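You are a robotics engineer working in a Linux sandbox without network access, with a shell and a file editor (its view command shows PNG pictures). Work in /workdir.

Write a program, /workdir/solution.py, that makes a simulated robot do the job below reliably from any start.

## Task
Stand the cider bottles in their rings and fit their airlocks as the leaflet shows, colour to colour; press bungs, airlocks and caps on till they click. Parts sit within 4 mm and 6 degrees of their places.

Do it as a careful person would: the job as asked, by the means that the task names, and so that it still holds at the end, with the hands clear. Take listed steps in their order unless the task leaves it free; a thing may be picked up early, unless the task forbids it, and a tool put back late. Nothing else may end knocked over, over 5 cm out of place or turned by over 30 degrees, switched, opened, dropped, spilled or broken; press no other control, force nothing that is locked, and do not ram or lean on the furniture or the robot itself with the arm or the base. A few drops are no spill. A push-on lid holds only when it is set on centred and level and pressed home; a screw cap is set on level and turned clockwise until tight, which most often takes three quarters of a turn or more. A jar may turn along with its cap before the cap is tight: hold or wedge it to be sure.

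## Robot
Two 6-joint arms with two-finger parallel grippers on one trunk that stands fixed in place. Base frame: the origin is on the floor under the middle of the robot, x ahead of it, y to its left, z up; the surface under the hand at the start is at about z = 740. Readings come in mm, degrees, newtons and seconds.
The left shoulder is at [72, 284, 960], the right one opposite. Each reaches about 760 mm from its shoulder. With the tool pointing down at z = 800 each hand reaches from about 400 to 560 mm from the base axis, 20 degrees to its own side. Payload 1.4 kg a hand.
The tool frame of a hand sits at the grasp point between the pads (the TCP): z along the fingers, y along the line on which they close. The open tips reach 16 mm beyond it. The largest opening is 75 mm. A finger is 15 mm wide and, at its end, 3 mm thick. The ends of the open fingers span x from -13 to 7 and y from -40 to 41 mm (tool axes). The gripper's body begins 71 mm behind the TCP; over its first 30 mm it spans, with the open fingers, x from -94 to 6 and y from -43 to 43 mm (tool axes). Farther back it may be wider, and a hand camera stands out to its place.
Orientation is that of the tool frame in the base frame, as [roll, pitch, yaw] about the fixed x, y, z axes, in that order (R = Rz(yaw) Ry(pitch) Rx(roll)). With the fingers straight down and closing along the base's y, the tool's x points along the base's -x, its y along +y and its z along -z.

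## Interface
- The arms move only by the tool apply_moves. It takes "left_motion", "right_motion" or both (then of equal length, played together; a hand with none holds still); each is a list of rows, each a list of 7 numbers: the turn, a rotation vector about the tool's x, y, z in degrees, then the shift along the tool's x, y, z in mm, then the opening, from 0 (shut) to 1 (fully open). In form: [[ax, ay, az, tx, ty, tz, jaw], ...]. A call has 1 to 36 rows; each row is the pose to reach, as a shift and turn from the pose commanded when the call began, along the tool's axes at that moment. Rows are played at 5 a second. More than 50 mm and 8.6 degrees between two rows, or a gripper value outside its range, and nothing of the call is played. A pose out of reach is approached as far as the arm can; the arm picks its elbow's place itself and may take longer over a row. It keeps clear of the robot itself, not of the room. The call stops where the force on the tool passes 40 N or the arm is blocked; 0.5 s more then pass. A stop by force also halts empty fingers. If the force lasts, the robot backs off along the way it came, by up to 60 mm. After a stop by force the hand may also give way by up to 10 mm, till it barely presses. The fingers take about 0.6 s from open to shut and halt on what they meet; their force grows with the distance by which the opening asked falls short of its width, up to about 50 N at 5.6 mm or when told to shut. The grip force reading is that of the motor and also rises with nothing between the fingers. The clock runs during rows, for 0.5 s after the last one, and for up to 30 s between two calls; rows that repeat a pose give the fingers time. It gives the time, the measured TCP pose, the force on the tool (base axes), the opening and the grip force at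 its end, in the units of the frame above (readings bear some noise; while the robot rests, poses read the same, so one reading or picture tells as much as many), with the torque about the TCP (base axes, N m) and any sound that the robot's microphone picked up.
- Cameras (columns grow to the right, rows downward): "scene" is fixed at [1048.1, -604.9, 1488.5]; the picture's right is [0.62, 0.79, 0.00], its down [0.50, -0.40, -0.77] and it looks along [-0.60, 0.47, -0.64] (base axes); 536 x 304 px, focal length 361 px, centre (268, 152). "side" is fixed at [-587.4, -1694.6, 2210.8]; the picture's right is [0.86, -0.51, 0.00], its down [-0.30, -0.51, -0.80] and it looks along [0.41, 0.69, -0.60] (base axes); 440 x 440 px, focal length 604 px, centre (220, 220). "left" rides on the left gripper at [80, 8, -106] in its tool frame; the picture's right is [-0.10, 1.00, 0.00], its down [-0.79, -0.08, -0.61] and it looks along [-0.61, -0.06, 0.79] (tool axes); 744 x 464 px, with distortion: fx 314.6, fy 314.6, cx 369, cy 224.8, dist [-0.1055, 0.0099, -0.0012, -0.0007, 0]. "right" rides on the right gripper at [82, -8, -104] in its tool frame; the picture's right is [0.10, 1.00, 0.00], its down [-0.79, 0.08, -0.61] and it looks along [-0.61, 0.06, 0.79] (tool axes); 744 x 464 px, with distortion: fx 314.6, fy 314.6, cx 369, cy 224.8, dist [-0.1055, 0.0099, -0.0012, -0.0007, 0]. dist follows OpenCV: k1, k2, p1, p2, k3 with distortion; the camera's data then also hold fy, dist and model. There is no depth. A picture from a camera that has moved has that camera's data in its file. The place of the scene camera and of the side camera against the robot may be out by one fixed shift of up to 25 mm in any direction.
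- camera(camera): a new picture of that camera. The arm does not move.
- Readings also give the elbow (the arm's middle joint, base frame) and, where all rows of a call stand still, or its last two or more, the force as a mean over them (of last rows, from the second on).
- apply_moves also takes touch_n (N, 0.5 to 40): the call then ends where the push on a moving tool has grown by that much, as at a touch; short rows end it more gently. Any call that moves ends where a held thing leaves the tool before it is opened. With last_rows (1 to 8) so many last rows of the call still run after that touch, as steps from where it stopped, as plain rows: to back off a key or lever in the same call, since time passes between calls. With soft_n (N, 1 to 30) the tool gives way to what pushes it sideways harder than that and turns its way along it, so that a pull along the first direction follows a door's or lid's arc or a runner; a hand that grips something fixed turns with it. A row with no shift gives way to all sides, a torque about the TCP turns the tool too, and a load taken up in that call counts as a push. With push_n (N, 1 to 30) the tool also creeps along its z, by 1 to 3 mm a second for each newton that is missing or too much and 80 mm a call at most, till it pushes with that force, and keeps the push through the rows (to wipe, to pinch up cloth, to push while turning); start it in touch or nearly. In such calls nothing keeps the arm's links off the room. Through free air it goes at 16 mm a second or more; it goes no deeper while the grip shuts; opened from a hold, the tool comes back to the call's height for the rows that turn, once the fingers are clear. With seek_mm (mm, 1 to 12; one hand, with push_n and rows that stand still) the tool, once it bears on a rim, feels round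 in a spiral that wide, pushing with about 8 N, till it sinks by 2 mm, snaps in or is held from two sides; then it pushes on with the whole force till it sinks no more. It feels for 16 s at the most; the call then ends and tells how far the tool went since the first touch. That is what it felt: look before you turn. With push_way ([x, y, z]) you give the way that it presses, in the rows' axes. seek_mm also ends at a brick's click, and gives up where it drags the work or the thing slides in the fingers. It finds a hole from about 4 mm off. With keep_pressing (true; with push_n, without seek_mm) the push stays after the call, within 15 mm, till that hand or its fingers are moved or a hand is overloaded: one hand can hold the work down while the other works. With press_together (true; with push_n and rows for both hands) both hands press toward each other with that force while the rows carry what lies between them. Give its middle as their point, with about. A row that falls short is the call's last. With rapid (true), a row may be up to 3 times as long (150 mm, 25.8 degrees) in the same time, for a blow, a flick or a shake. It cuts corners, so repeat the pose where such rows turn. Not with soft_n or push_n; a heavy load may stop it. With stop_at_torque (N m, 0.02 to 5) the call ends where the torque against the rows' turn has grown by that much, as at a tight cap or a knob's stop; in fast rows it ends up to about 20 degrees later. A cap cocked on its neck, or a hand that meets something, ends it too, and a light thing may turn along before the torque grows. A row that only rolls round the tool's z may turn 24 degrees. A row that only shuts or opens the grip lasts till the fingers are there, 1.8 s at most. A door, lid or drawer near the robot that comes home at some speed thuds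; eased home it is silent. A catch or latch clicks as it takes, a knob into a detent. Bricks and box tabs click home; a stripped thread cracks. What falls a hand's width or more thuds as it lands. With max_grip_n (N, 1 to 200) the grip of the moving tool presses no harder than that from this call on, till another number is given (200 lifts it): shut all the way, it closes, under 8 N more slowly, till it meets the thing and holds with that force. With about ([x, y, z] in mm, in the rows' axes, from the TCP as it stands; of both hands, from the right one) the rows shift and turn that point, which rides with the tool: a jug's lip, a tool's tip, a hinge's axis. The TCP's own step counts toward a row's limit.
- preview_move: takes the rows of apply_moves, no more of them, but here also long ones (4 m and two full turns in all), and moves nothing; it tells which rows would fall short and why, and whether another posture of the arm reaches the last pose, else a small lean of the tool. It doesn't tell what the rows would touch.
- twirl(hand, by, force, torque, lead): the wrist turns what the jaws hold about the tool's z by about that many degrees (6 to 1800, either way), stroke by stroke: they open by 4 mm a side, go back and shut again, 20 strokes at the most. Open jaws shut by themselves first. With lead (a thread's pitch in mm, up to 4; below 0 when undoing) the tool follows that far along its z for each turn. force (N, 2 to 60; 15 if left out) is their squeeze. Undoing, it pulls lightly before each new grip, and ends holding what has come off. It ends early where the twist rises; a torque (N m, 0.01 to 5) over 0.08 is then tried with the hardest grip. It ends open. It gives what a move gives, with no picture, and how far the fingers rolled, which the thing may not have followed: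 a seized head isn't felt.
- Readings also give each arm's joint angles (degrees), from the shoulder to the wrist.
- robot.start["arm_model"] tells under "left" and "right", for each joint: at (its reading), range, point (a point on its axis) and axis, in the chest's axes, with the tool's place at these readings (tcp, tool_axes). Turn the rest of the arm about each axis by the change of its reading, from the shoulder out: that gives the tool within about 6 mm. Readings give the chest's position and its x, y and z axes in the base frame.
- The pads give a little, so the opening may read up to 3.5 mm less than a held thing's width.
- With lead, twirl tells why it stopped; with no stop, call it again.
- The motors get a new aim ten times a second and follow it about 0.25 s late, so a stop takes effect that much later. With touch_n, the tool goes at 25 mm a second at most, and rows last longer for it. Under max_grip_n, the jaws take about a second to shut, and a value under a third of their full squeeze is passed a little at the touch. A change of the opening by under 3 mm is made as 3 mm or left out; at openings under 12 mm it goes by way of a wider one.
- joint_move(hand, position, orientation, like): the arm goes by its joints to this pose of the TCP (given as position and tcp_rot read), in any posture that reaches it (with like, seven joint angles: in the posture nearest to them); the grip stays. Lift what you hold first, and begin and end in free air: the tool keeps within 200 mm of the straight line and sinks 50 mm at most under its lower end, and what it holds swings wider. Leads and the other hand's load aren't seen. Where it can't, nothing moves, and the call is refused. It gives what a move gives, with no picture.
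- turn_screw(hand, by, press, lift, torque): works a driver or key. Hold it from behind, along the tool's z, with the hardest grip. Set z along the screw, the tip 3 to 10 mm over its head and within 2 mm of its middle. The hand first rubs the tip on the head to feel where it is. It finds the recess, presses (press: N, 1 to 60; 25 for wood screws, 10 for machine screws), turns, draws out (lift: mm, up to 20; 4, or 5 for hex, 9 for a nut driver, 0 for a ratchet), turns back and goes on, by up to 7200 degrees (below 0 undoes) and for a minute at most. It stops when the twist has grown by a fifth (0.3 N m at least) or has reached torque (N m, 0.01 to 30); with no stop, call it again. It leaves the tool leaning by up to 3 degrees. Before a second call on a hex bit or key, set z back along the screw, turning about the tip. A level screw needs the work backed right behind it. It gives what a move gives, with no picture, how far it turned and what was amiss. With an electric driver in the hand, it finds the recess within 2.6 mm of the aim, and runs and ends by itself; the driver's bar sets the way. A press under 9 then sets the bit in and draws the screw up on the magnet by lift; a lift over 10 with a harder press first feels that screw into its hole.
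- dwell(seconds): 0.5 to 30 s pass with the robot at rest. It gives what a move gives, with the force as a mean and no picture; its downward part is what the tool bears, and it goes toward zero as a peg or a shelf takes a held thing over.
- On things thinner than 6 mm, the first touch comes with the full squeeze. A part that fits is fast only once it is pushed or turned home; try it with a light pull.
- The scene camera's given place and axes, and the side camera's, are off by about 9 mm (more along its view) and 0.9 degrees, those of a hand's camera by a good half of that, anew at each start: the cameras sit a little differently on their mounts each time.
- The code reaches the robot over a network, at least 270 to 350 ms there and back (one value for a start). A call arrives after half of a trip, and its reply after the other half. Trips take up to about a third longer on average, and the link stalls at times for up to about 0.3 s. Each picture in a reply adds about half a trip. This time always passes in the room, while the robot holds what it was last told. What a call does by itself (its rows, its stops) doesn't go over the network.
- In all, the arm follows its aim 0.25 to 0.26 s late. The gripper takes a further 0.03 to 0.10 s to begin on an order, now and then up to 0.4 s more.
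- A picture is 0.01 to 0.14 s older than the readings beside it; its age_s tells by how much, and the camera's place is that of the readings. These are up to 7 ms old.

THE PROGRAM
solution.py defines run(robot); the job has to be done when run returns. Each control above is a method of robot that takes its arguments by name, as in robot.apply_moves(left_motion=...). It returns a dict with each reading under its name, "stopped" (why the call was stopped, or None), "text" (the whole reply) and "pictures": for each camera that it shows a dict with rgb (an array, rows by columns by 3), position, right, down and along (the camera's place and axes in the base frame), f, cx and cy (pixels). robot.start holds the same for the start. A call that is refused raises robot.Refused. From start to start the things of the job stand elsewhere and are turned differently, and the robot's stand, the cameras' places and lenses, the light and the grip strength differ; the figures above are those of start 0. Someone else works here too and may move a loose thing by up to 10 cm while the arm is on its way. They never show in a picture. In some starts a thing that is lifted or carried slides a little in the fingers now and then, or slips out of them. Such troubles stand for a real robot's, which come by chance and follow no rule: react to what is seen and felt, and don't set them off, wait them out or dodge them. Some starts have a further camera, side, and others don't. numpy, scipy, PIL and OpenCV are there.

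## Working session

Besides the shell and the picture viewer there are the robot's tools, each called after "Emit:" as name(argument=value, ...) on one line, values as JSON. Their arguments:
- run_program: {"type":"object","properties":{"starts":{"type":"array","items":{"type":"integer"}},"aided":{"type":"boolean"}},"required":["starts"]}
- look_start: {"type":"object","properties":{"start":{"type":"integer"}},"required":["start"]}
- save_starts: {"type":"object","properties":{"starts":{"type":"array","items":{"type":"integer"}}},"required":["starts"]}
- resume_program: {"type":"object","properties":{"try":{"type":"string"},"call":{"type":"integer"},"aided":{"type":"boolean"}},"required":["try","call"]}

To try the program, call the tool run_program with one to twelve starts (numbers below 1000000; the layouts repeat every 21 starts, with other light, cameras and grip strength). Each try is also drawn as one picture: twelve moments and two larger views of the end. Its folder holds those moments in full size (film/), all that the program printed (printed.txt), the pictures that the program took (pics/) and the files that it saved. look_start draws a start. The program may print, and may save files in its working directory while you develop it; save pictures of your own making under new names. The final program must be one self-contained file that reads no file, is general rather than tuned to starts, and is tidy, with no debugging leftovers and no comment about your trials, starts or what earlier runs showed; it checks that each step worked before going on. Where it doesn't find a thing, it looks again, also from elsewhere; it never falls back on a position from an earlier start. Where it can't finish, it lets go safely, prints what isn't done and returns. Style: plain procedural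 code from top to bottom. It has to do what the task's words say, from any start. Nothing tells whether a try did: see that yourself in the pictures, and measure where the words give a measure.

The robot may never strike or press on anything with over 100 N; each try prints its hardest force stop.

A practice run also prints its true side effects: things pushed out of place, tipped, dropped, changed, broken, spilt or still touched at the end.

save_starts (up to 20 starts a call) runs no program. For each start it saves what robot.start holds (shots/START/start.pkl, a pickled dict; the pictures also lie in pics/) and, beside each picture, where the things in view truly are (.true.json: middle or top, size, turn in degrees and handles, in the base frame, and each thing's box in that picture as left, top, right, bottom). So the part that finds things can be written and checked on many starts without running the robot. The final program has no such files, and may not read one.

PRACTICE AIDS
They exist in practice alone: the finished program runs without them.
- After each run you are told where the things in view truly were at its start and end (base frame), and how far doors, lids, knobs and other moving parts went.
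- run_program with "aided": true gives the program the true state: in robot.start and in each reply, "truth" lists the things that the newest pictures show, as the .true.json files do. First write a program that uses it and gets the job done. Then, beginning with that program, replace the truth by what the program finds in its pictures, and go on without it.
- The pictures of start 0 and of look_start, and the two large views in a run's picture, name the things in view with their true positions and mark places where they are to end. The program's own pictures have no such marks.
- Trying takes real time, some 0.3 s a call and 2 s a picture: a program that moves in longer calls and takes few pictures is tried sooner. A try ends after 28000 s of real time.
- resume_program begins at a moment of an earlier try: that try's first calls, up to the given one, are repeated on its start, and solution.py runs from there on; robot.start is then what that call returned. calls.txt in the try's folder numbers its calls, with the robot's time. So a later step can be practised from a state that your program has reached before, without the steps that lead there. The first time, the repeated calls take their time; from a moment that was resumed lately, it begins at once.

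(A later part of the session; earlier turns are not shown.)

```bash
cd /workdir && cat src/4_plan.py
```

```text
# ---------------------------------------------------------------- collisions

def finger_balls():
    balls = []
    for z in (14.5, 7, 0, -12, -24, -37, -52):
        r = np.interp(z, [-55, -35, -12.7, 14.5], [11.3, 8.3, 3.6, 1.5])
        back = np.interp(z, [-52, -45, -10, 14.5], [-60, -55, -26, -6.5])
        balls += [[x, r, z, r] for x in np.linspace(6 - r, back + r, 3)]
    return np.array(balls)


# The hand as balls (x, y, z, radius) in the tool frame: one finger, then palm, wrist and camera.
FINGER_BALLS = finger_balls()
HAND_BALLS = np.array([[x, y, -86, 17] for x in (-9, -33, -57, -81) for y in (-28, 0, 28)]
                      + [[-86, y, -68, 11] for y in (-32, 0, 32)] + [[-44, y, -118, 30] for y in (-15, 15)]
                      + [[-44, 0, -166, 36], [15, 0, -112, 18], [50, 0, -112, 18]]
                      + [[x, y, z, r] for x, z, r in ((88, -116, 15), (76, -102, 12)) for y in (-8, 8)])
STACK_SPARE = 4
TABLE_SLAB = Record(pose=(np.array([0, 0, TABLE - 500]), np.eye(3)), half=np.array([3e3, 3e3, 500]), spare=0)
# The robot's own platform, trunk and shoulders, with the room that it keeps from them.
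BODY = [Record(pose=(np.array(centre), np.eye(3)), half=np.array(half), spare=spare) for centre, half, spare in (
    ((0, 0, 828), (142, 412, 5), 40), ((0, 0, 1200), (40, 400), 50),
    ((60, 300, 950), (60, 120), 14), ((60, -300, 950), (60, 120), 14))]


def solids_of(thing, spare, pose=None, stack=None):
    """Boxes (three half sizes) and cylinders (two) that stand for a thing, with the room to spare round them."""
    pose = pose or thing.pose
    if thing.kind == "rack":
        return [Record(pose=compose(pose, (15 * Z, np.eye(3))), half=np.array([90, 30, 15]), spare=spare)]
    solids = []
    for k, kind in enumerate(stack or thing.stack):
        for radius, low, high in CYLINDERS[kind]:
            centre = Z * ((SEAT[kind] if k else 0) + (low + high) / 2)
            solids.append(Record(pose=compose(pose, (centre, np.eye(3))), half=np.array([radius, (high - low) / 2]),
                                 spare=spare))
    return solids


def tray_pose():
    rings = [the("ring", colour).pose[0] for colour in COLOURS]
    span = max((a - b for a in rings for b in rings), key=norm)
    return np.r_[np.mean(rings, axis=0)[:2], TABLE], turn(Z * heading(span))


def scene(*without):
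    """Everything else that an arm could hit; to get at a part that is hemmed in, it may nudge light things."""
    solids, nudge = [TABLE_SLAB], max((thing.nudge for thing in without), default=0)
    if all(the("ring", colour).pose for colour in COLOURS):
        solids += [Record(pose=tray_pose(), half=np.array(half), spare=0) for half in ([150, 47, 20], [176, 10, 6])]
    if world.leaflet:
        solids.append(Record(pose=world.leaflet[0], half=world.leaflet[1], spare=0))
    for thing in world.things:
        if thing.pose and not thing.holder and thing not in without:
            solids += solids_of(thing, {"bottle": STACK_SPARE, "ring": 0}.get(thing.kind, -nudge))
    return solids


def gaps(points, radii, solids, enough=70):
    """Distance of each ball from the nearest solid."""
    flat, radii = points.reshape(-1, 3), np.broadcast_to(radii, points.shape[:-1]).ravel()
    nearest = np.full(len(flat), float(enough))
    for solid in solids:
        (centre, R), size = solid.pose, norm(solid.half) + solid.spare
        near = np.flatnonzero(flat[:, 2] - radii < centre[2] + size + nearest)
        near = near[norm(flat[near] - centre) - radii[near] < size + nearest[near]]
        local = np.abs((flat[near] - centre) @ R)
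        beyond = (np.c_[norm(local[:, :2]), local[:, 2]] if len(solid.half) == 2 else local) - solid.half
        distance = norm(np.maximum(beyond, 0)) + np.minimum(beyond.max(1), 0) - radii[near] - solid.spare
        nearest[near] = np.minimum(nearest[near], distance)
    return nearest.reshape(points.shape[:-1])


def balls_of(kind, pose):
    """Balls that fill a round thing."""
    balls = []
    for radius, low, high in CYLINDERS[kind]:
        r = min(radius, (high - low) / 2, 12)
        hoop = (radius - r) * level(np.arange(0, 360, 45.0 if radius > r else 360.0))
        balls += [np.r_[pose[0] + pose[1] @ (point + Z * h), r]
                  for h in np.linspace(low + r, high - r, int((high - low) / 30) + 2) for point in hoop]
    return np.array(balls)


def joints_for(arm, p, R):
    """About the joint readings at which the tool truly has these poses."""
    shift, back = invert(foot_error(arm))
    return inverse(arm, shift + p @ back.T, back @ R) - joint_error(arm, HOME)


def freedom(q):
    """Degrees to the nearest joint limit."""
    return np.minimum(q - LIMITS[0], LIMITS[1] - q).min(-1)


def clearance(arm, p, R, width, solids, load=None):
    """Least distance of arm, hand and load from the solids at each tool pose; very low out of reach."""
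    q = joints_for(arm, p, R)
    room, fine = np.full(len(p), -99.0), freedom(q) > -1.5
    if fine.any():
        p, R, q, width = p[fine], R[fine], q[fine], np.broadcast_to(width, fine.shape)[fine]
        balls = np.vstack([FINGER_BALLS, FINGER_BALLS * [1, -1, 1, 1], HAND_BALLS] + ([] if load is None else [load]))
        sides = np.sign(balls[:, 1]) * (np.arange(len(balls)) < 2 * len(FINGER_BALLS))
        centres = balls[:, :3] + (width[:, None] * sides / 2)[..., None] * Y
        ahead = level(q[:, 0])
        pitch = q[:, 1:4].sum(1)[:, None]
        upper, last, out = (np.sin(a) * ahead + np.cos(a) * Z for a in np.radians([q[:, 1:2], pitch, pitch - 90]))
        elbow = arm.base + LINKS[0, 0] * ahead + LINKS[1, 2] * upper
        wrist = p - R @ LINKS[5] - LINKS[3, 2] * last
        motor = wrist + 70 * last + 60 * out
        links = [motor, elbow - 100 * upper, wrist + 37 * last, *np.linspace(elbow, wrist, 7)]
        hand = p[:, None] + centres @ R.transpose(0, 2, 1)
        least = gaps(np.hstack([hand, np.stack(links, 1)]), np.r_[balls[:, 3], 46, [40] * 9], solids).min(1)
        close = norm(hand[..., :2].mean(1) * [1, 0.45]) < 380
        least[close] -= 99 * (gaps(hand[close], balls[:, 3], BODY, 1).min(1) < 0)
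        room[fine] = least
    return room


# ---------------------------------------------------------------- paths

# A hand's place: heading, distance and height from its shoulder's axis, azimuth against that heading, tilt and bank.
PLACE_SCALE = np.array([7, 1, 1, 3, 4, 3.0])


def place_of(arm, pose):
    p, R = pose
    yaw, azimuth, bank = heading(p - arm.base), heading(R[:, 1]) - 90, np.degrees(np.arcsin(R[2, 1]))
    tilt = np.degrees(np.arctan2(R[:, 2] @ level(azimuth), -R[:, 0] @ level(azimuth)))
    return np.array([yaw, norm((p - arm.base)[:2]), p[2], wrap(azimuth - yaw), tilt, bank])


def poses_at(arm, places):
    yaw, distance, height, swing, tilt, bank = np.moveaxis(places, -1, 0)
    p = arm.base * [1, 1, 0] + level(yaw) * distance[..., None] + Z * height[..., None]
    return p, aimed(yaw + swing, tilt, bank)


def own_side(arm, yaw, distance, height, swing, tilt):
    """A place whose angles count outward from the robot's middle."""
    return np.array([arm.side * yaw, distance, height, arm.side * swing, tilt, 0.0])


def parking(arm):
    return own_side(arm, 35, 250, 1100, 0, 28)


def detours(place, upright):
    """A place itself, then places above and behind it, some with the hand turned straight ahead."""
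    shifts = np.c_[block((0, -12, 12), (0, -50, -110, -180, -250), (0, 50, 110, 170, 230, 290)), np.zeros((90, 3))]
    turns = [(0, place[4])] if upright else [(0, 22), (0, 45), (place[3] * 0.7, 40)]
    return np.vstack([place + shifts] + [(place + shifts) * [1, 1, 1, 0, 0, 0] + [0, 0, 0, *t, 0] for t in turns])


def find_path(arm, start, goal, width, solids, load=None, upright=False, margins=(40, 22, 10)):
    """Places along a short way from start to goal that keeps well clear of everything; None if there is none."""
    solids = solids + [Record(pose=TABLE_SLAB.pose, half=TABLE_SLAB.half, spare=15)]
    ends = np.array([start, goal])
    end_room = clearance(arm, *poses_at(arm, ends), width, solids, load)
    if end_room[1] < -25:
        return None

    def room_along(a, b):
        """The least room on the way, apart from what has to be put up with near the ends."""
        steps = a + np.linspace(0, 1, int(norm((b - a) * PLACE_SCALE) / 14) + 3)[1:, None] * (b - a)
        away = norm((steps[:, None] - ends) * PLACE_SCALE)
        excused = np.where(away < 30, end_room, np.maximum(end_room, 0) + 0.2 * away).min(1) - 1.5
        room = clearance(arm, *poses_at(arm, steps), width, solids, load)
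        return np.min(room, where=room < excused, initial=70)

    if room_along(start, goal) > 40:
        return ends
    vias = [detours(end, upright) for end in ends]
    rooms = [np.r_[70, clearance(arm, *poses_at(arm, via[1:]), width, solids, load)] for via in vias]
    known = [np.arange(len(via)) == 0 for via in vias]
    first, last = (norm((via - via[0]) * PLACE_SCALE) + 50 * ~at_end for via, at_end in zip(vias, known))
    lengths = first[:, None] + last + norm((vias[0][:, None] - vias[1]) * PLACE_SCALE)
    order = np.transpose(np.unravel_index(np.argsort(lengths, axis=None), lengths.shape))
    for margin in margins:
        tries = skip = 0
        for pair in order[(rooms[0][order[:, 0]] > margin) & (rooms[1][order[:, 1]] > margin)]:
            for via, room, done, k in zip(vias, rooms, known, pair):
                if not done[k] and min(rooms[0][pair[0]], rooms[1][pair[1]]) > margin:
                    room[k], done[k] = room_along(via[0], via[k]), True
            if min(rooms[0][pair[0]], rooms[1][pair[1]]) > margin and (skip := skip - 1) < 0:
                if room_along(vias[0][pair[0]], vias[1][pair[1]]) > margin:
                    return [start] + [via[k] for via, k in zip(vias, pair) if k] + [goal]
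                tries += 1
                skip = tries ** 2 // 100
    return None


# ---------------------------------------------------------------- grasps

# Where each kind is held: height on its axis, how far beyond the TCP that point lies, and the squeeze (N).
HOLD = {"bottle": (131.5, 4, 40), "bung": (20.5, 10, 14), "airlock": (42, 4, 22), "float": (33, 9, 14),
        "cap": (11, 10, 12)}
GIRTH = {"bottle": 34, "bung": 34, "airlock": 34, "float": 22, "cap": 40}
UPSIDE_DOWN = {"bung": (4, 23), "airlock": (42, 34), "float": (11, 22)}       # height and girth at which to take it
BELLY = (62, 66)                                                              # the same for a bottle that lies
MOUTH = {"bottle": 21, "bung": 145, "airlock": 159, "float": 225, "cap": 225}  # where a foot enters, over the tray
RELEASE = dict(SEAT, float=206)                                               # where that foot is let go
PRESS = {"bung": (26, 19), "airlock": (60, 54), "cap": (14, 22)}                # height pressed at, and the opening
PRESS_GAP = {"bung": 18, "airlock": 42, "cap": 18}                            # where the hand looks first, above that
LEAN = {"bottle": 0.3, "bung": 1.5, "airlock": 3, "float": 1, "cap": 1.5}     # how far a part may lean when set on
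HOVER, STANDOFF = 14, 65                                                      # over a mouth, and back from a grasp
HOOK = 13                                                                     # a cap's lean as it is hooked on
EASY = 8                                                                      # the highest cost of an easy grasp
BOTTLE_WEIGHT, TOWING_PUSH = 4.3, 3.5


def way_back(R, kind=None):
    """The direction in which a hand draws back from a grasp; from a bottle, so that the label stays in view."""
    return unit(0.55 * R[..., 0] + 0.15 * Z - R[..., 2] if kind == "bottle" else Z - R[..., 2])


def upright_tilt(axis):
    """The tool's tilt at which this direction of the tool frame points up."""
    return np.degrees(np.arctan2(-axis[..., 0], -axis[..., 2]))


def ground_frame(pose):
    """A level frame at a thing's foot, turned with it if it lies."""
    return pose[0], np.eye(3) if is_standing(pose) else turn(Z * heading(-pose[1][:, 2]))


def grasp_choices(kind, pose, towards, awkward):
    """Columns of: azimuth, tilt, bank, skew of the jaws, height on the thing's axis, girth there, mm short of it."""
    height, girth, tilts = HOLD[kind][0], GIRTH[kind], np.r_[-32:36:4, 36:57:2.0]
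    if is_standing(pose):
        if pose[1][2, 2] < 0:
            (height, girth), tilts = UPSIDE_DOWN[kind], tilts[(tilts <= -16) | (tilts >= 42)]
        azimuths, holds = towards + np.arange(-110, 111, 10.0), [(height, girth)]
        shorts = girth * np.array([0, 0.17, 0.26][:2 + awkward])
        banks, skews = [0], [0]
    else:
        azimuths = heading(-pose[1][:, 2]) + np.array([0, 180])
        holds = [BELLY if kind == "bottle" else (height, girth)]
        banks, skews, shorts = [0], [0], [0]
        if awkward and kind == "airlock":
            holds += [(56, girth), (72, girth), (21, 17), (15, 17)]
        if awkward:
            banks, skews = [0, -10, 10, -20, 20, -28, 28], [0, -15, 15, -30, 30, -42, 42]
    grid = np.meshgrid(azimuths, tilts, banks, skews, np.arange(len(holds)), shorts)
    azimuth, tilt, bank, skew, hold, short = (a.ravel() for a in grid)
    return np.vstack([azimuth + skew, tilt, bank, skew, np.array(holds).T[:, hold], short])


def grasps(arm, thing, pose, solids, awkward=False):
    """The ways to take a thing that are in reach and clear, the best first."""
    kind, towards = thing.kind, heading(pose[0] - arm.base)
    azimuth, tilt, bank, skew, height, girth, short = choices = grasp_choices(kind, pose, towards, awkward)
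    R = aimed(azimuth, tilt, bank)
    depth = np.minimum(HOLD[kind][1] + np.abs(bank) / 3.5, 11)
    point = pose[0] + pose[1][:, 2] * height[:, None]
    p = point - R[..., 2] * depth[:, None] - level(azimuth) * short[:, None]
    q = joints_for(arm, p, R)
    keep = (freedom(q) > 2 - awkward) & ((short == 0) | (norm((p - arm.base)[:, :2]) > 560))
    own, above = solids_of(thing, 0, pose), [solid for solid in solids if solid is not TABLE_SLAB]
    if skew.any():
        foot = CYLINDERS[kind][0][0]
        for at, radius in ((foot, foot), (LENGTH[kind] - RADIUS[kind], RADIUS[kind])):
            squared = point + level(heading(pose[1][:, 2]) + skew) * (at - height)[:, None]
            keep &= gaps(squared, radius, above) > gaps(pose[0] + pose[1][:, 2] * at, radius, above, 0) - 5
        keep &= (np.abs(skew) <= 15) | (height == 56) | (girth < GIRTH[kind])
    p, R, point, q = p[keep], R[keep], point[keep], q[keep]
    azimuth, tilt, bank, skew, height, girth, short = choices[:, keep]
    found, low = [], p
    for extra in (20, 9):
        width = np.minimum(girth / np.cos(np.radians(skew)) + 15 * np.abs(np.tan(np.radians(skew))) + extra, 75)
        shut = np.where(skew == 0, girth + 8, width)
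        over_table = clearance(arm, low, R, width, [TABLE_SLAB])
        lift = np.clip(1.5 - over_table, 0, 3.5 * (awkward and not is_standing(pose)))
        p = low + Z * lift[:, None]
        fine = (over_table + lift > 1) & (clearance(arm, p, R, shut, own) > 0.5)
        if awkward and kind == "airlock":
            fine &= (girth == GIRTH[kind]) | (clearance(arm, p, R, girth, own[-1:]) > 0)
        room = np.where(fine, 70.0, -99.0)
        for back in (0, 15, 35, STANDOFF):
            ok = room > 1
            way = p[ok] + back * way_back(R[ok], kind)
            room[ok] = np.minimum(room[ok], clearance(arm, way, R[ok], width[ok], above) - back / 15)
        cost = np.abs(wrap(azimuth - towards)) / 60 + np.abs(tilt - (34 if kind == "bottle" else 15)) / 20
        cost += 12 / np.clip(room, 1, 14) + (extra < 20) + 6 / freedom(q) + np.maximum(33 - q[:, 2], 0) / 5
        cost += short / 2 + lift + (bank / 12) ** 2 + (skew / 18) ** 2 + 2 * (girth < GIRTH[kind]) + (height == 15)
        cost += np.random.default_rng(thing.failures).uniform(-1, 1, len(cost)) * min(thing.failures, 3) / 2
        for k in np.flatnonzero(room > 1):
            square = compose(invert((p[k], R[k])), (point[k], turn(Z * skew[k])))
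            found.append(Record(arm=arm, width=width[k], girth=girth[k], cost=cost[k],
                                tool=compose(invert(ground_frame(pose)), (p[k], R[k])),
                                held=compose(square, (pose[0] - point[k], pose[1])), info=choices[:, keep][:, k]))
    return sorted(found, key=lambda grasp: grasp.cost)


def holding(held, foot, R):
    """Tool pose(s) that put a held thing's foot here."""
    return foot - R @ held[0], R


def fitting(arm, kind, held, base, solids, spare=6):
    """The best (cost, tool rotation) with which to fit a held thing to the stack at base; None if there is none."""
    tilt = upright_tilt(held[1][:, 2])
    if not spare - 28 < tilt < 92 - 2 * spare:
        return None
    swing, best_tilt = np.arange(-60, 61, 10.0), 66 if tilt > 58 else 34 if kind == "bottle" else min(tilt, 30)
    azimuth = heading(base - arm.base) + swing
    low, R = holding(held, base + Z * RELEASE[kind], aimed(azimuth, tilt))
    high = low + Z * (MOUTH[kind] + HOVER + 4 - RELEASE[kind])
    room = np.minimum(clearance(arm, low, R, GIRTH[kind] + 20, solids),
                      clearance(arm, high - 30 * level(azimuth), R, GIRTH[kind], solids, balls_of(kind, held)))
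    if kind == "cap":
        hooked = holding(held, base + Z * MOUTH[kind], aimed(azimuth, tilt + HOOK))
        room = np.minimum(room, clearance(arm, *hooked, GIRTH[kind] + 20, solids))
    slack = freedom(joints_for(arm, high, R))
    cost = np.abs(swing) / 40 + 20 / np.clip(room, 1, 25) + 10 / np.maximum(slack, 1) + abs(tilt - best_tilt) / 13
    cost[(room < spare / 2) | (slack < spare)] = np.inf
    return (cost.min(), R[cost.argmin()]) if np.isfinite(cost.min()) else None


def direct_grasps(thing, pose, base, here, there):
    """The grasps with which one hand can take a thing and fit it, or stand it up, among the solids here and there."""
    found = []
    for arm in world.arms:
        fits = {}
        for grasp in grasps(arm, thing, pose, here) if norm((base - arm.base)[:2]) < 640 else []:
            key = round(upright_tilt(grasp.held[1][:, 2]))
            if grasp.cost > EASY:
                break
            if is_fallen_bottle(thing, pose):
                fits[key] = (10, None) if 0 < key < 71 else None
            elif key not in fits:
                fits[key] = fitting(arm, thing.kind, grasp.held, base, there)
            if fits[key]:
                grasp.cost += fits[key][0]
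                found.append(grasp)
    return sorted(found, key=lambda grasp: grasp.cost)


def first_open(thing, options, solids):
    """The first of these grasps to which there is a way from afar."""
    shut = []
    for grasp in options:
        p, R = compose(ground_frame(thing.pose), grasp.tool)
        if len(shut) < 10 and not any(arm is grasp.arm and norm(angles(R @ other.T)) < 14 for arm, other in shut):
            goal = place_of(grasp.arm, (p + STANDOFF * way_back(R, thing.kind), R))
            if find_path(grasp.arm, parking(grasp.arm), goal, grasp.width, solids) is not None:
                return grasp
            shut.append((grasp.arm, R))
    return None


def any_grasps(thing, solids):
    """The grasps of either hand, with awkward ones if need be; the best first."""
    found = []
    for awkward in (False, True):
        found += [grasp for arm in world.arms for grasp in grasps(arm, thing, thing.pose, solids, awkward)]
        if any(grasp.cost < EASY for grasp in found):
            break
    return sorted(found, key=lambda grasp: grasp.cost)


def any_grasp(thing, solids):
    return first_open(thing, any_grasps(thing, solids), solids)


def towing(thing, solids):
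    """The arm, tool pose and pull with which shut fingers can drag a low part from beyond reach; None if they can't."""
    arm, middle, radius = nearest_arm(thing.pose[0]), middle_of(thing), RADIUS[thing.kind]
    outward = heading(middle - arm.base)
    if middle[2] > TABLE + 20 or norm((middle - arm.base)[:2]) < 620:
        return None
    R = np.array([aimed(outward + swing, tilt) @ turn(Z * roll)
                  for swing in (0, -10, 10) for tilt in range(40, 69, 2) for roll in range(-90, 91, 15)])
    pulls = [-length * level(outward + swing) for length in (50, 70, 90) for swing in (0, 25, -25, 50, -50)]
    pulls = [pull for pull in pulls if gaps(np.linspace(middle, middle + pull, 8), radius, solids[1:]).min() > 10 and any(
        grasp.cost < EASY for grasp in grasps(arm, thing, moved(thing.pose, np.r_[pull, 0 * X]), solids))]
    for beyond in (radius + 6, radius + 3, 8):
        for pull in pulls:
            p = middle + Z * (middle[2] - TABLE) - unit(pull) * beyond - R[..., 2] * 14
            slack = freedom(joints_for(arm, p + 10 * Z, R))
            room = np.min([clearance(arm, p + share * pull, R, 0, solids) for share in (0, 0.5, 1)], axis=0)
            best = np.minimum(room, slack).argmax()
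            if min(room[best], slack[best]) > 2.5:
                return arm, (p[best], R[best]), pull
    return None


def pressing(kind, base, solids, handy):
    """The arm, tool pose and opening with which best to press a part home."""
    height, width = PRESS[kind]
    swing, tilt = (a.ravel() for a in np.meshgrid(np.arange(-40, 41, 10.0), np.arange(4, 45, 2.0)))
    options = []
    for arm in world.arms:
        R = aimed(heading(base - arm.base) + swing, tilt)
        p = base + Z * (SEAT[kind] + height) - R @ ([0, 0, 4] if kind == "airlock" else [4, 0, 14.6])
        slack = freedom(joints_for(arm, p + Z * PRESS_GAP[kind], R))
        room = clearance(arm, p, R, width, solids)
        cost = np.abs(swing) / 20 + tilt / 10 + 20 / np.clip(room, 1, 25) + 8 / np.maximum(slack, 1) + (arm is not handy)
        options += [(cost[k], arm, (p[k], R[k])) for k in np.flatnonzero((room > 4) & (slack > 4))]
    if not options:
        raise Setback("no room to press it")
    return min(options, key=lambda option: option[0])[1:] + (width,)


def nearest_arm(point):
    return min(world.arms, key=lambda arm: norm(point - arm.base))


def vantages(point, azimuth, distances):
    """Arms and tool poses with a clear, close view of a point, looking about along this azimuth; the best first."""
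    swing, tilt, back = (a.ravel() for a in np.meshgrid(np.arange(-110, 111, 10.0), (10, 25, 40), distances))
    solids, options = scene(), []
    for arm in world.arms:
        looking = heading(point - arm.base) + swing
        R = aimed(looking, tilt)
        p = point - R[..., 2] * back[:, None]
        sight = gaps(np.linspace(p + R @ arm.mount[0], point, 12)[:9], 0, solids[1:]).min(0)
        cost = np.abs(wrap(looking - azimuth)) / 25 + np.abs(swing) / 80 + np.abs(tilt - 25) / 20 + back / 100
        cost += 3 * (sight < 8) + arm.parked
        fine = (clearance(arm, p, R, 75, solids) > 22) & (freedom(joints_for(arm, p, R)) > 6)
        options += [(cost[k], arm, (p[k], R[k])) for k in np.flatnonzero(fine)]
    return [option[1:] for option in sorted(options, key=lambda option: option[0])]


def table_grid():
    """Points on the part of the table over which the things are spread."""
    centre, R = tray_pose()
    spread = (np.array([middle_of(thing) for thing in world.things if thing.pose]) - centre) @ R
    xs, ys = (np.linspace(low, high, int((high - low) / 24) + 2) for low, high in zip(spread.min(0)[:2], spread.max(0)))
    return centre + block(xs, ys, (0,)) @ R.T


def ways_to_rest(thing):
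    """The ways to set a held thing down: its lean once it rests, and the tool's tilt, which may fall short of that."""
    kind, upright, ways = thing.kind, upright_tilt(thing.pose[1][:, 2]), []
    fallen = [sign * lean for lean in FALLEN.get(kind, ())[:1] for sign in (1, -1)] + [180] * (kind in UPSIDE_DOWN)
    steepest = 66 if kind == "bottle" else 50
    for lean in fallen + [0] * (kind != "airlock"):
        tilt = wrap(upright + lean)
        slack = 10 if kind == "bottle" else 26 if kind == "cap" or lean % 180 else 4
        near = np.clip(tilt, -26, steepest)
        near = tilt + np.clip(near - tilt, -slack, slack) if abs(near - tilt) > 3 else tilt
        if -34 < near < steepest + 7:
            effort = {0: 0, 180: 20}.get(lean, {"airlock": 0, "bottle": 20}.get(kind, 4))
            ways.append((lean, near, abs(near - tilt) / 8 + effort))
    return ways


def resting_place(arm, thing, base, later, keep_clear=None):
    """Where to put a held thing down so that it is easy to fit: its poses on release and at rest, the tool's rotation."""
    kind, here, width, load = thing.kind, scene(), min(arm.width + 20, 75), balls_of(thing.kind, thing.pose)
    room = gaps(world.table + 20 * Z, 0, [solid for solid in here + later if solid is not TABLE_SLAB], 120)
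    spots, room = world.table[room > 50], room[room > 50]
    shared = np.max([norm((spots - other.base)[:, :2]) for other in world.arms], axis=0) < 500
    k, swing = (a.ravel() for a in np.meshgrid(np.arange(len(spots)), np.arange(-100, 101, 20.0)))
    azimuth, outward = heading(spots[k] - arm.base) + swing, (spots[k] - nearest_arm(base).base) * [1, 1, 0]
    tries = []
    for lean, tilt, effort in ways_to_rest(thing):
        held_lean = tilt - upright_tilt(thing.pose[1][:, 2])
        forth, _, up = resting(kind, 0 * X, 0, held_lean)[0]
        R = aimed(azimuth, tilt)
        p = holding(thing.pose, spots[k] + forth * level(azimuth) + up * Z, R)[0]
        cost = effort + np.abs(swing) / 80 + 150 / room[k] + shared[k] + np.abs(norm(outward) - 350) / 60
        cost += 8 / np.clip(freedom(joints_for(arm, p, R)), 0.1, 20)
        if lean % 180:
            cost += 3 * np.maximum(0.3 + np.sign(lean) * (level(azimuth) * unit(outward)).sum(1), 0)
        cost += np.random.default_rng(thing.failures).uniform(0, 1, len(cost)) * min(thing.failures, 3) / 3
        if keep_clear:
            cost += 9 * (norm((spots[k] - middle_of(keep_clear))[:, :2]) < 230)
        order = np.argsort(cost)[:600]
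        fine = clearance(arm, p[order], R[order], width, [TABLE_SLAB]) > 0
        for lift in (25, 60):
            fine &= clearance(arm, p[order] + Z * lift, R[order], width, here, load) > 18
        tries += [(cost[j], *(resting(kind, spots[k[j]], azimuth[j], a) for a in (held_lean, lean)), R[j])
                  for j in order[fine][:60:4]]
    if not tries:
        raise Setback("no free place to put it down")
    rated = []
    for cost, released, pose, R in sorted(tries, key=lambda t: t[0]):
        onward = direct_grasps(thing, pose, base, here + later, later)
        rated.append((cost / 2 + (onward[0].cost if onward else 50), released, pose, R))
        if sum(rating[0] < 50 for rating in rated) >= 4:
            break
    return min(rated, key=lambda rating: rating[0])[1:]
```

```bash
cd /workdir && cat src/6_job.py
```

```text
# ---------------------------------------------------------------- taking and putting down

def pick(thing, grasp):
    """Take a thing up, checking by eye that it is still there and by touch that it is held."""
    arm = grasp.arm
    planned = goal = compose(ground_frame(thing.pose), grasp.tool)
    arm.jaw = grasp.width / 75
    travel(arm, (goal[0] + STANDOFF * way_back(goal[1], thing.kind), goal[1]))
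    for back in (22, 0):
        loosen(thing, [1, 1, 0, 0, 0, 0])
        view = look(arm, thing)
        if not thing.seen and (back or outline(view, thing, thing.pose).share > 0.5):
            forget(thing)
            raise Setback("it is not where it was")
        goal = compose(ground_frame(thing.pose), grasp.tool)
        if norm(goal[0] - planned[0]) > 10 or norm(angles(goal[1].T @ planned[1])) > 10:
            raise Setback("it has moved")
        way = [(goal[0] + short * way_back(goal[1], thing.kind), goal[1]) for short in (back, 0, 11)]
        if min(room_at(arm, pose, grasp.width, thing) for pose in way) < -2:
            raise Setback("something is in the way")
        glide(arm, way[0])
    settle(arm, goal, 0.9, 4)
    miss = compose(invert(tool_pose(arm)), goal)[0]
    if norm(miss) > 5:
        raise Setback("the fingers did not get round it")
    set_jaws(arm, 0, max_grip_n=HOLD[thing.kind][2])
    if not -8 < arm.width - grasp.girth < 5:
        set_jaws(arm, grasp.width)
        raise Setback("the fingers missed it")
    assume(thing, (grasp.held[0] + miss * [1, 0, 1], grasp.held[1]), [1, 0.7, 1, 1.5, 3, 1.5], arm)
    thing.squash = np.clip(1 - (arm.width + 1.5) / grasp.girth, 0, 0.15) * (thing.kind == "bung")
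    arm.load, arm.burden, thing.seat, thing.nudge = thing, BOTTLE_WEIGHT * (thing.kind == "bottle"), None, 0.0
    glide(arm, (goal[0] + 35 * Z, goal[1]), 6)
    check_load(arm)


def lose_load(arm):
    """Note that the held part has gone: into its seat if it was right above it, else to somewhere below."""
    thing, seat = arm.load, seat_for(arm.load)
    if norm((foot_of(arm) - seat.pose[0])[:2]) < 10:
        set_on(thing, seat)
    else:
        forget(thing)
    arm.load, arm.burden, arm.trim = None, 0.0, np.zeros(6)


def check_load(arm):
    if arm.width < 6:
        lose_load(arm)
        raise Setback("it slipped from the fingers")
    loosen(arm.load, [0.3, 0.1, 0.3, 0.3, 0.7, 0.3])


def carrying(arm, foot, axis, R):
    """The tool pose, turned about as R, at which the held thing has this foot and axis."""
    return holding(arm.load.pose, foot, aligning(R @ arm.load.pose[1][:, 2], axis) @ R)


def let_go(arm, sigma):
    """Open the fingers where the held thing is and draw back."""
    thing, (p, R) = arm.load, tool_pose(arm)
    assume(thing, compose((p, R), thing.pose), sigma)
    if arm.burden:
        arm.burden, arm.trim = 0.0, np.zeros(6)
        glide(arm, (p, R))
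    arm.load = None
    set_jaws(arm, arm.width + 20)
    glide(arm, (p + 30 * way_back(R, thing.kind), R))


def foot_of(arm):
    return compose(tool_pose(arm), arm.load.pose)[0]


def put_down(arm, keep_clear=None):
    """Put the held thing on the table where it is easy to take again."""
    thing = arm.load
    look(arm, thing)
    (foot, attitude), rest, R = resting_place(arm, thing, next_base(thing), future(thing.kind, thing), keep_clear)
    travel(arm, carrying(arm, foot + 25 * Z, attitude[:, 2], R))
    check_load(arm)
    look(arm, thing)
    above = carrying(arm, foot + 6 * Z, attitude[:, 2], R)
    glide(arm, above)
    settle(arm, above, 1.5)
    glide(arm, carrying(arm, foot - 0.8 * Z, attitude[:, 2], R), 3)
    let_go(arm, [1] * 6)
    thing.laid_ready, spread = thing.kind != "bottle", 3 + between(attitude[:, 2], rest[1][:, 2]) / 6
    assume(thing, rest, [spread, spread, 0.4, 0.3, 0.3, 0] if is_standing(rest) else [spread, spread, 1, 2, 2, 5])


def tow(thing, arm, pose, pull):
    """Drag a part closer with the shut fingertips resting on it."""
    (p, R), planned = pose, thing.pose[0]
    arm.jaw = 0.6
    travel(arm, (p + 45 * way_back(R), R))
    loosen(thing, [1, 1, 0, 0, 0, 0])
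    look(arm, thing)
    if not thing.seen:
        forget(thing)
        raise Setback("it is not where it was")
    if norm(thing.pose[0] - planned) > 10:
        raise Setback("it has moved")
    p, arm.jaw = p + thing.pose[0] - planned, 0.0
    glide(arm, (p + 12 * Z, R))
    settle(arm, (p + 12 * Z, R), 2)
    way = [p + 4 * Z, p, p, p] + [p + pull * share for share in eased(14)] + [p + pull] * 2
    forces = np.r_[0, 0.3, 0.7, np.ones(len(way) - 3)] * TOWING_PUSH
    commands = [command_for(arm, (point, R)) for point in way]
    play(arm, [q + force * bearing(arm, q, point) for q, force, point in zip(commands, forces, way)])
    play(arm, [command_for(arm, (p + pull + Z * up, R)) for up in (0, 10, 25, 40)])
    set_jaws(arm, 45)
    assume(thing, moved(thing.pose, np.r_[pull, 0 * X]), [5, 5, 0.4, 0.3, 0.3, 0 if is_standing(thing.pose) else 10])
    look(arm, thing)
    if not thing.seen:
        forget(thing)
    elif norm(thing.pose[0] - planned) < 15:
        raise Setback("it did not come along")


def relay(thing, keep_clear=None, depth=0):
    """Bring a thing to a handier place, first taking away what is in the way."""
    for planner in (any_grasp, towing):
        way = planner(thing, scene(thing))
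        if way and planner is towing:
            return tow(thing, *way)
        if way:
            pick(thing, way)
            return put_down(way.arm, keep_clear)
        others = sorted((other for other in loose_things() if other is not thing and other.pose),
                        key=lambda other: norm(middle_of(other) - middle_of(thing)))[:7]
        if depth < 2 and planner(thing, scene(thing, *others)):
            for other in others[::-1]:
                rest = [kept for kept in others if kept is not other]
                if planner(thing, scene(thing, *rest)):
                    others = rest
            return relay(min(others, key=lambda other: any_grasp(other, scene(other)) is None), thing, depth + 1)
    thing.nudge = min(thing.nudge + 1.5, 7.5)
    if thing.failures % 2:
        forget(thing)
    raise Setback("no hand can get at it")


# ---------------------------------------------------------------- fitting

# Where to try a seat's mouth, one after another: so far beyond and to the left of where it is seen.
DODGES = ((0, 0), (1.5, 0), (-1.5, 0), (3, 0), (-3, 0), (-0.8, 1.3), (-0.8, -1.3), (0.8, 1.3), (0.8, -1.3), (0, 0),
          (-3, 1.5), (-3, -1.5), (3, 1.5), (3, -1.5))
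LEAD = {"bottle": 0, "bung": 0.7, "airlock": -0.7, "float": 1.6, "cap": -0.3}  # how much farther off a held part looks
PROUD = {"bottle": 9, "bung": 6, "airlock": 8, "float": 5, "cap": 4.5}         # how high it may stay once it is in


def loose_things():
    return [thing for thing in world.things if thing.kind in STEPS and not thing.seat]


def seat_for(thing):
    """The ring or bottle on which a part belongs."""
    if thing.kind == "float":
        return next(the("bottle", colour) for colour in COLOURS if "float" not in the("bottle", colour).stack)
    return the("ring" if thing.kind == "bottle" else "bottle", thing.colour)


def next_base(thing):
    return the("ring", seat_for(thing).colour).pose[0]


def future(kind, thing):
    """The solids that a part of this kind may have to keep clear of when its turn comes."""
    solids = scene(*[other for other in world.things if other.kind in STEPS])
    for colour in COLOURS:
        stack = STEPS[:STEPS.index(kind) + (colour != seat_for(thing).colour)]
        solids += solids_of(the("bottle", colour), STACK_SPARE, the("ring", colour).pose, stack) if stack else []
    return solids


def set_on(thing, seat):
    thing.seat, lean = seat, LEAN[thing.kind]
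    assume(thing, (on_axis(seat, SEAT[thing.kind]), np.eye(3)), [1.5, 1.5, 1, lean, lean, 0])


def check_seated(view, thing):
    """Make sure that a picture shows a part straight on its seat."""
    if not thing.seen and not find_askew(view, thing):
        forget(thing)
        raise Setback("it is not on its seat")
    if norm(thing.pose[0] - on_axis(thing.seat, SEAT[thing.kind])) > 6 or between(thing.pose[1][:, 2], Z) > 12:
        thing.seat = None
        raise Setback("it sits askew")


def seek(thing):
    """Look for a part: on its seat, if it was last seen there, and then on the table."""
    seat, kind, last_seen = seat_for(thing), thing.kind, thing.last_seen
    due = kind == "bottle" or seat.fitted and STEPS[len(seat.stack)] == kind != "float"
    if due and last_seen is not None and norm((last_seen - seat.pose[0])[:2]) < 60:
        thing.lost, spot = False, on_axis(seat, SEAT[kind] + LENGTH[kind] / 2)
        for swing in (0, 50):
            view = look_at(spot, heading(spot - nearest_arm(spot).base) + swing, seat)
            set_on(thing, seat)
            mark_hidden(view)
            if find_askew(view, thing):
                return
            thing.pose = thing.seat = None
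    search(thing)


def take_aim(arm, seat, R):
    """Hover over a seat till the picture shows the held part straight above it."""
    height = MOUTH[arm.load.kind] + HOVER
    for _ in range(3):
        over = carrying(arm, on_axis(seat, height), Z, R)
        if room_at(arm, over, arm.width) < 0:
            raise Setback("it lies badly in the fingers")
        glide(arm, over)
        check_load(arm)
        look(arm, arm.load, seat)
        if norm(carrying(arm, on_axis(seat, height), Z, R)[0] - over[0]) < 3:
            break
    if not arm.load.seen:
        raise Setback("the held part is not seen")


def dip(arm, mouth, R):
    """Lower the held part straight into a mouth, a little way."""
    close = carrying(arm, mouth + 4 * Z, Z, R)
    glide(arm, close, 5)
    settle(arm, close, 1.0 if arm.load.kind == "float" else 0.6, 5)
    play(arm, [command_for(arm, carrying(arm, mouth - Z * depth, Z, R)) for depth in (0.5, 5)])


def hook_on(arm, mouth, R):
    """Hook the near edge of the held cap over a rim, draw it up against the cup and swing it down."""
    ahead = level(heading(R[:, 1]) - 90)
    steps = ((-4, 9, 1), (-4, 1.5, 1), (-1, 1.2, 1), (2, 1, 1), (2, 0, 0.7), (2, -1.5, 0.4), (1.5, -3, 0.1), (1, -5, 0))
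    poses = [carrying(arm, mouth + forth * ahead + up * Z, Z - ahead * share * np.tan(np.radians(HOOK)), R)
             for forth, up, share in steps]
    glide(arm, poses[0], 5)
    glide(arm, poses[1], 4)
    settle(arm, poses[1], 0.8)
    play(arm, [command_for(arm, pose) for pose in poses[2:]])


def sink(arm, seat, R, dodge):
    """Lower a part that has entered its seat all the way; tells whether it went down, and straight."""
    thing, goal = arm.load, on_axis(seat, RELEASE[arm.load.kind])
    glide(arm, carrying(arm, goal - Z + dodge, Z, R), 3)
    if thing.kind != "float":
        loosen(thing, [1.5, 0.3, 1.5, 1, 4, 1])
        look(arm, thing, seat)
    foot, attitude = compose(tool_pose(arm), thing.pose)
    if (foot - goal)[2] < PROUD[thing.kind] and between(attitude[:, 2], Z) < 8:
        return True
    glide(arm, moved(tool_pose(arm), np.r_[12 * Z, 0 * X]), 4)
    return False


def insert(arm, seat):
    """Set the held part on its seat, aiming by eye and feeling round where it lands on the rim."""
    thing = arm.load
    kind = thing.kind
    look(arm, thing)
    way = fitting(arm, kind, thing.pose, seat.pose[0], scene(), 2)
    if way is None:
        raise Setback("it lies badly in the fingers")
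    R = way[1]
    ahead, left = level(heading(R[:, 1]) - np.array([90, 0]))
    travel(arm, carrying(arm, on_axis(seat, MOUTH[kind] + HOVER) - 30 * ahead, Z, R))
    check_load(arm)
    loosen(seat, [0.7, 0.7, 0, 0, 0, 0])
    view = look(arm, thing, seat)
    missed = not seat.seen and kind != "bottle" and outline(view, seat, seat.pose).share > 0.5
    for count, (forth, across) in enumerate(DODGES):
        take_aim(arm, seat, R)
        if count == 0 and missed and not seat.seen:
            raise Setback("its bottle is not seen")
        if room_at(arm, carrying(arm, on_axis(seat, RELEASE[kind]), Z, R), GIRTH[kind] + 20) < -3:
            raise Setback("it lies badly in the fingers")
        dodge = (forth * ahead + across * left) * (1.5 if kind in ("bottle", "float") else 1) + LEAD[kind] * ahead
        mouth = on_axis(seat, MOUTH[kind]) + dodge
        (hook_on if kind == "cap" and count % 4 != 3 else dip)(arm, mouth, R)
        if (mouth - foot_of(arm))[2] > (3.3 if kind == "float" else 2) and sink(arm, seat, R, dodge / 2):
            let_go(arm, [1] * 6)
            return set_on(thing, seat)
        loosen(thing, [0.2, 0, 0.2, 0, 2, 0])
    raise Setback("it does not go in")


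def push_until_click(arm, lever):
    """Push down ever harder at this point of the tool, holding it steady sideways, then ease off."""
    clicks, start, (p, R) = world.clicks, arm.command, arm.reading
    point = p + R @ lever
    J = jacobian(arm, read_joints(arm), point)
    push, steer = bearing(arm, read_joints(arm), point), np.zeros(6)
    for force in np.arange(3, 43, 3):
        play(arm, [start + push * (force - 1.5) + steer, start + push * force + steer])
        if world.clicks > clicks:
            break
        now = arm.reading
        drift = np.r_[(point - now[0] - now[1] @ lever) * [1, 1, 0], angles(R @ now[1].T) / 2]
        steer += 0.7 * np.linalg.lstsq(J, drift, rcond=None)[0]
    play(arm, [start + (arm.command - start) * share for share in np.linspace(0.9, 0, 8)])
    return world.clicks > clicks


def press(thing, handy):
    """Press a part that sits on its stack till it clicks."""
    kind, bottle = thing.kind, thing.seat
    arm, (p, R), width = pressing(kind, bottle.pose[0], scene(thing, bottle), handy)
    offset = p - bottle.pose[0] - Z * SEAT[kind]
    arm.jaw = width / 75
    travel(arm, (p + Z * PRESS_GAP[kind], R))
    check_seated(look(arm, thing, bottle), thing)
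    lean = aligning(Z, thing.pose[1][:, 2])
    goal = compose((thing.pose[0], lean), (offset + Z * 4 * (kind != "airlock"), R))
    glide(arm, goal, 6)
    settle(arm, goal, 1.0)
    if kind == "airlock":
        set_jaws(arm, 0, max_grip_n=35)
    glide(arm, (on_axis(bottle, SEAT[kind]) + offset, R), 2)
    clicked = push_until_click(arm, R.T @ (Z * PRESS[kind][0] - offset))
    if kind == "airlock":
        set_jaws(arm, width)
    glide(arm, (p + Z * PRESS_GAP[kind], R))
    loosen(bottle, [0.7, 0.7, 0, 0, 0, 0])
    if not clicked:
        raise Setback("no click")


def confirm(thing, arm):
    """Make sure that a part which has been set on its seat is home, and count it to its stack."""
    if thing.kind in PRESS:
        press(thing, arm)
    elif thing.kind == "bottle":
        check_seated(look(arm, thing), thing)
    else:
        cup = on_axis(thing.seat, MOUTH["float"])
        views = (look_at(cup, heading(cup - arm.base) + swing, thing.seat) for swing in (0, 50))
        if not any(thing.seat.seen and shows_float(view, thing.seat) for view in views):
            forget(thing)
            raise Setback("it is not in its cup")
    if thing.kind != "bottle":
        thing.seat.stack.append(thing.kind)
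        thing.pose = None
    thing.fitted = True


# ---------------------------------------------------------------- the job

def endangered():
    """A loose part that would be hard to get at once the bottles and their fittings stand in its way."""
    for thing in loose_things():
        if thing.pose and thing.failures < 4 and norm(thing.pose[0] - thing.safe_at) > 5:
            later = any_grasp(thing, future(thing.kind, thing))
            now = later and later.cost > 6 and any_grasp(thing, scene(thing))
            if not later or (now and now.cost < later.cost - 3):
                return thing
            thing.safe_at = thing.pose[0]


def advance(thing):
    """Take the next step with this part."""
    if thing.seat:
        return confirm(thing, min(world.arms, key=lambda arm: arm.parked))
    if not thing.pose:
        return seek(thing)
    seat, solids = seat_for(thing), scene(thing)
    grasp = first_open(thing, direct_grasps(thing, thing.pose, seat.pose[0], solids, solids), solids)
    if not grasp:
        return relay(thing)
    fallen = is_fallen_bottle(thing, thing.pose)
    pick(thing, grasp)
    return put_down(grasp.arm) if fallen else insert(grasp.arm, seat)


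def recover():
    """After a setback, note what has left the fingers and lift the working hand clear."""
    for arm in world.arms:
        if not arm.parked:
            if arm.load and arm.width < 6:
                lose_load(arm)
            if not arm.load and arm.jaw == 0:
                set_jaws(arm, arm.width + 20)
            p, R = tool_pose(arm)
            if arm.load or room_at(arm, (p, R), arm.width) < 15:
                glide(arm, (p + 30 * way_back(R), R))
            arm.trim = np.zeros(6)
            if norm(forward(arm, arm.command)[0] - forward(arm, command_for(arm, tool_pose(arm)))[0]) > 6:
                take_up_rest(arm)


def attempt(step, thing):
    """Do a step with a thing; a setback counts against that thing."""
    try:
        step(thing)
    except (Setback, world.robot.Refused) as setback:
        print(f"{thing.colour} {thing.kind}: {setback}")
        thing.failures += 1
        try:
            recover()
        except (Setback, world.robot.Refused) as setback:
            print(f"drawing back: {setback}")


def next_part(kind):
    """The part of this kind to go on with: one that is under way or laid ready, else the one farthest off."""
    parts = [thing for thing in world.things if thing.kind == kind and not thing.fitted]
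    return min(parts, default=None, key=lambda thing: (
        not thing.seat, thing.failures // 2, thing.pose is None, not thing.laid_ready,
        -min(norm((thing.pose[0] - arm.base)[:2]) for arm in world.arms) if thing.pose else 0))


def do_step(kind):
    """Fit all three parts of one kind; tells whether that worked."""
    for _ in range(80):
        thing = next_part(kind)
        if thing is None or thing.failures > 10:
            return thing is None
        held = [arm.load for arm in world.arms if arm.load]
        lost = [part for part in loose_things() if part.lost and not part.pose]
        unsure = [part for part in loose_things() if part.pose and not part.ends_known]
        if held:
            attempt(lambda part: put_down(part.holder), held[0])
        elif thing.seat:
            attempt(advance, thing)
        elif lost:
            attempt(seek, lost[0])
        elif unsure:
            attempt(inspect, unsure[0])
        elif risky := endangered():
            attempt(relay, risky)
        else:
            attempt(advance, thing)
    return False


def run(robot):
    new_world(robot)
    try:
        survey()
        all(do_step(kind) for kind in STEPS)
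        for arm in world.arms:
            if arm.load:
                attempt(lambda part: put_down(part.holder), arm.load)
            park(arm)
    except (Setback, robot.Refused) as setback:
        print(f"Stopped: {setback}")
    undone = [f"{thing.colour} {thing.kind}" for thing in world.things if thing.kind in STEPS and not thing.fitted]
    print("Not fitted: " + ", ".join(undone) if undone else "All three bottles are fitted.")
```

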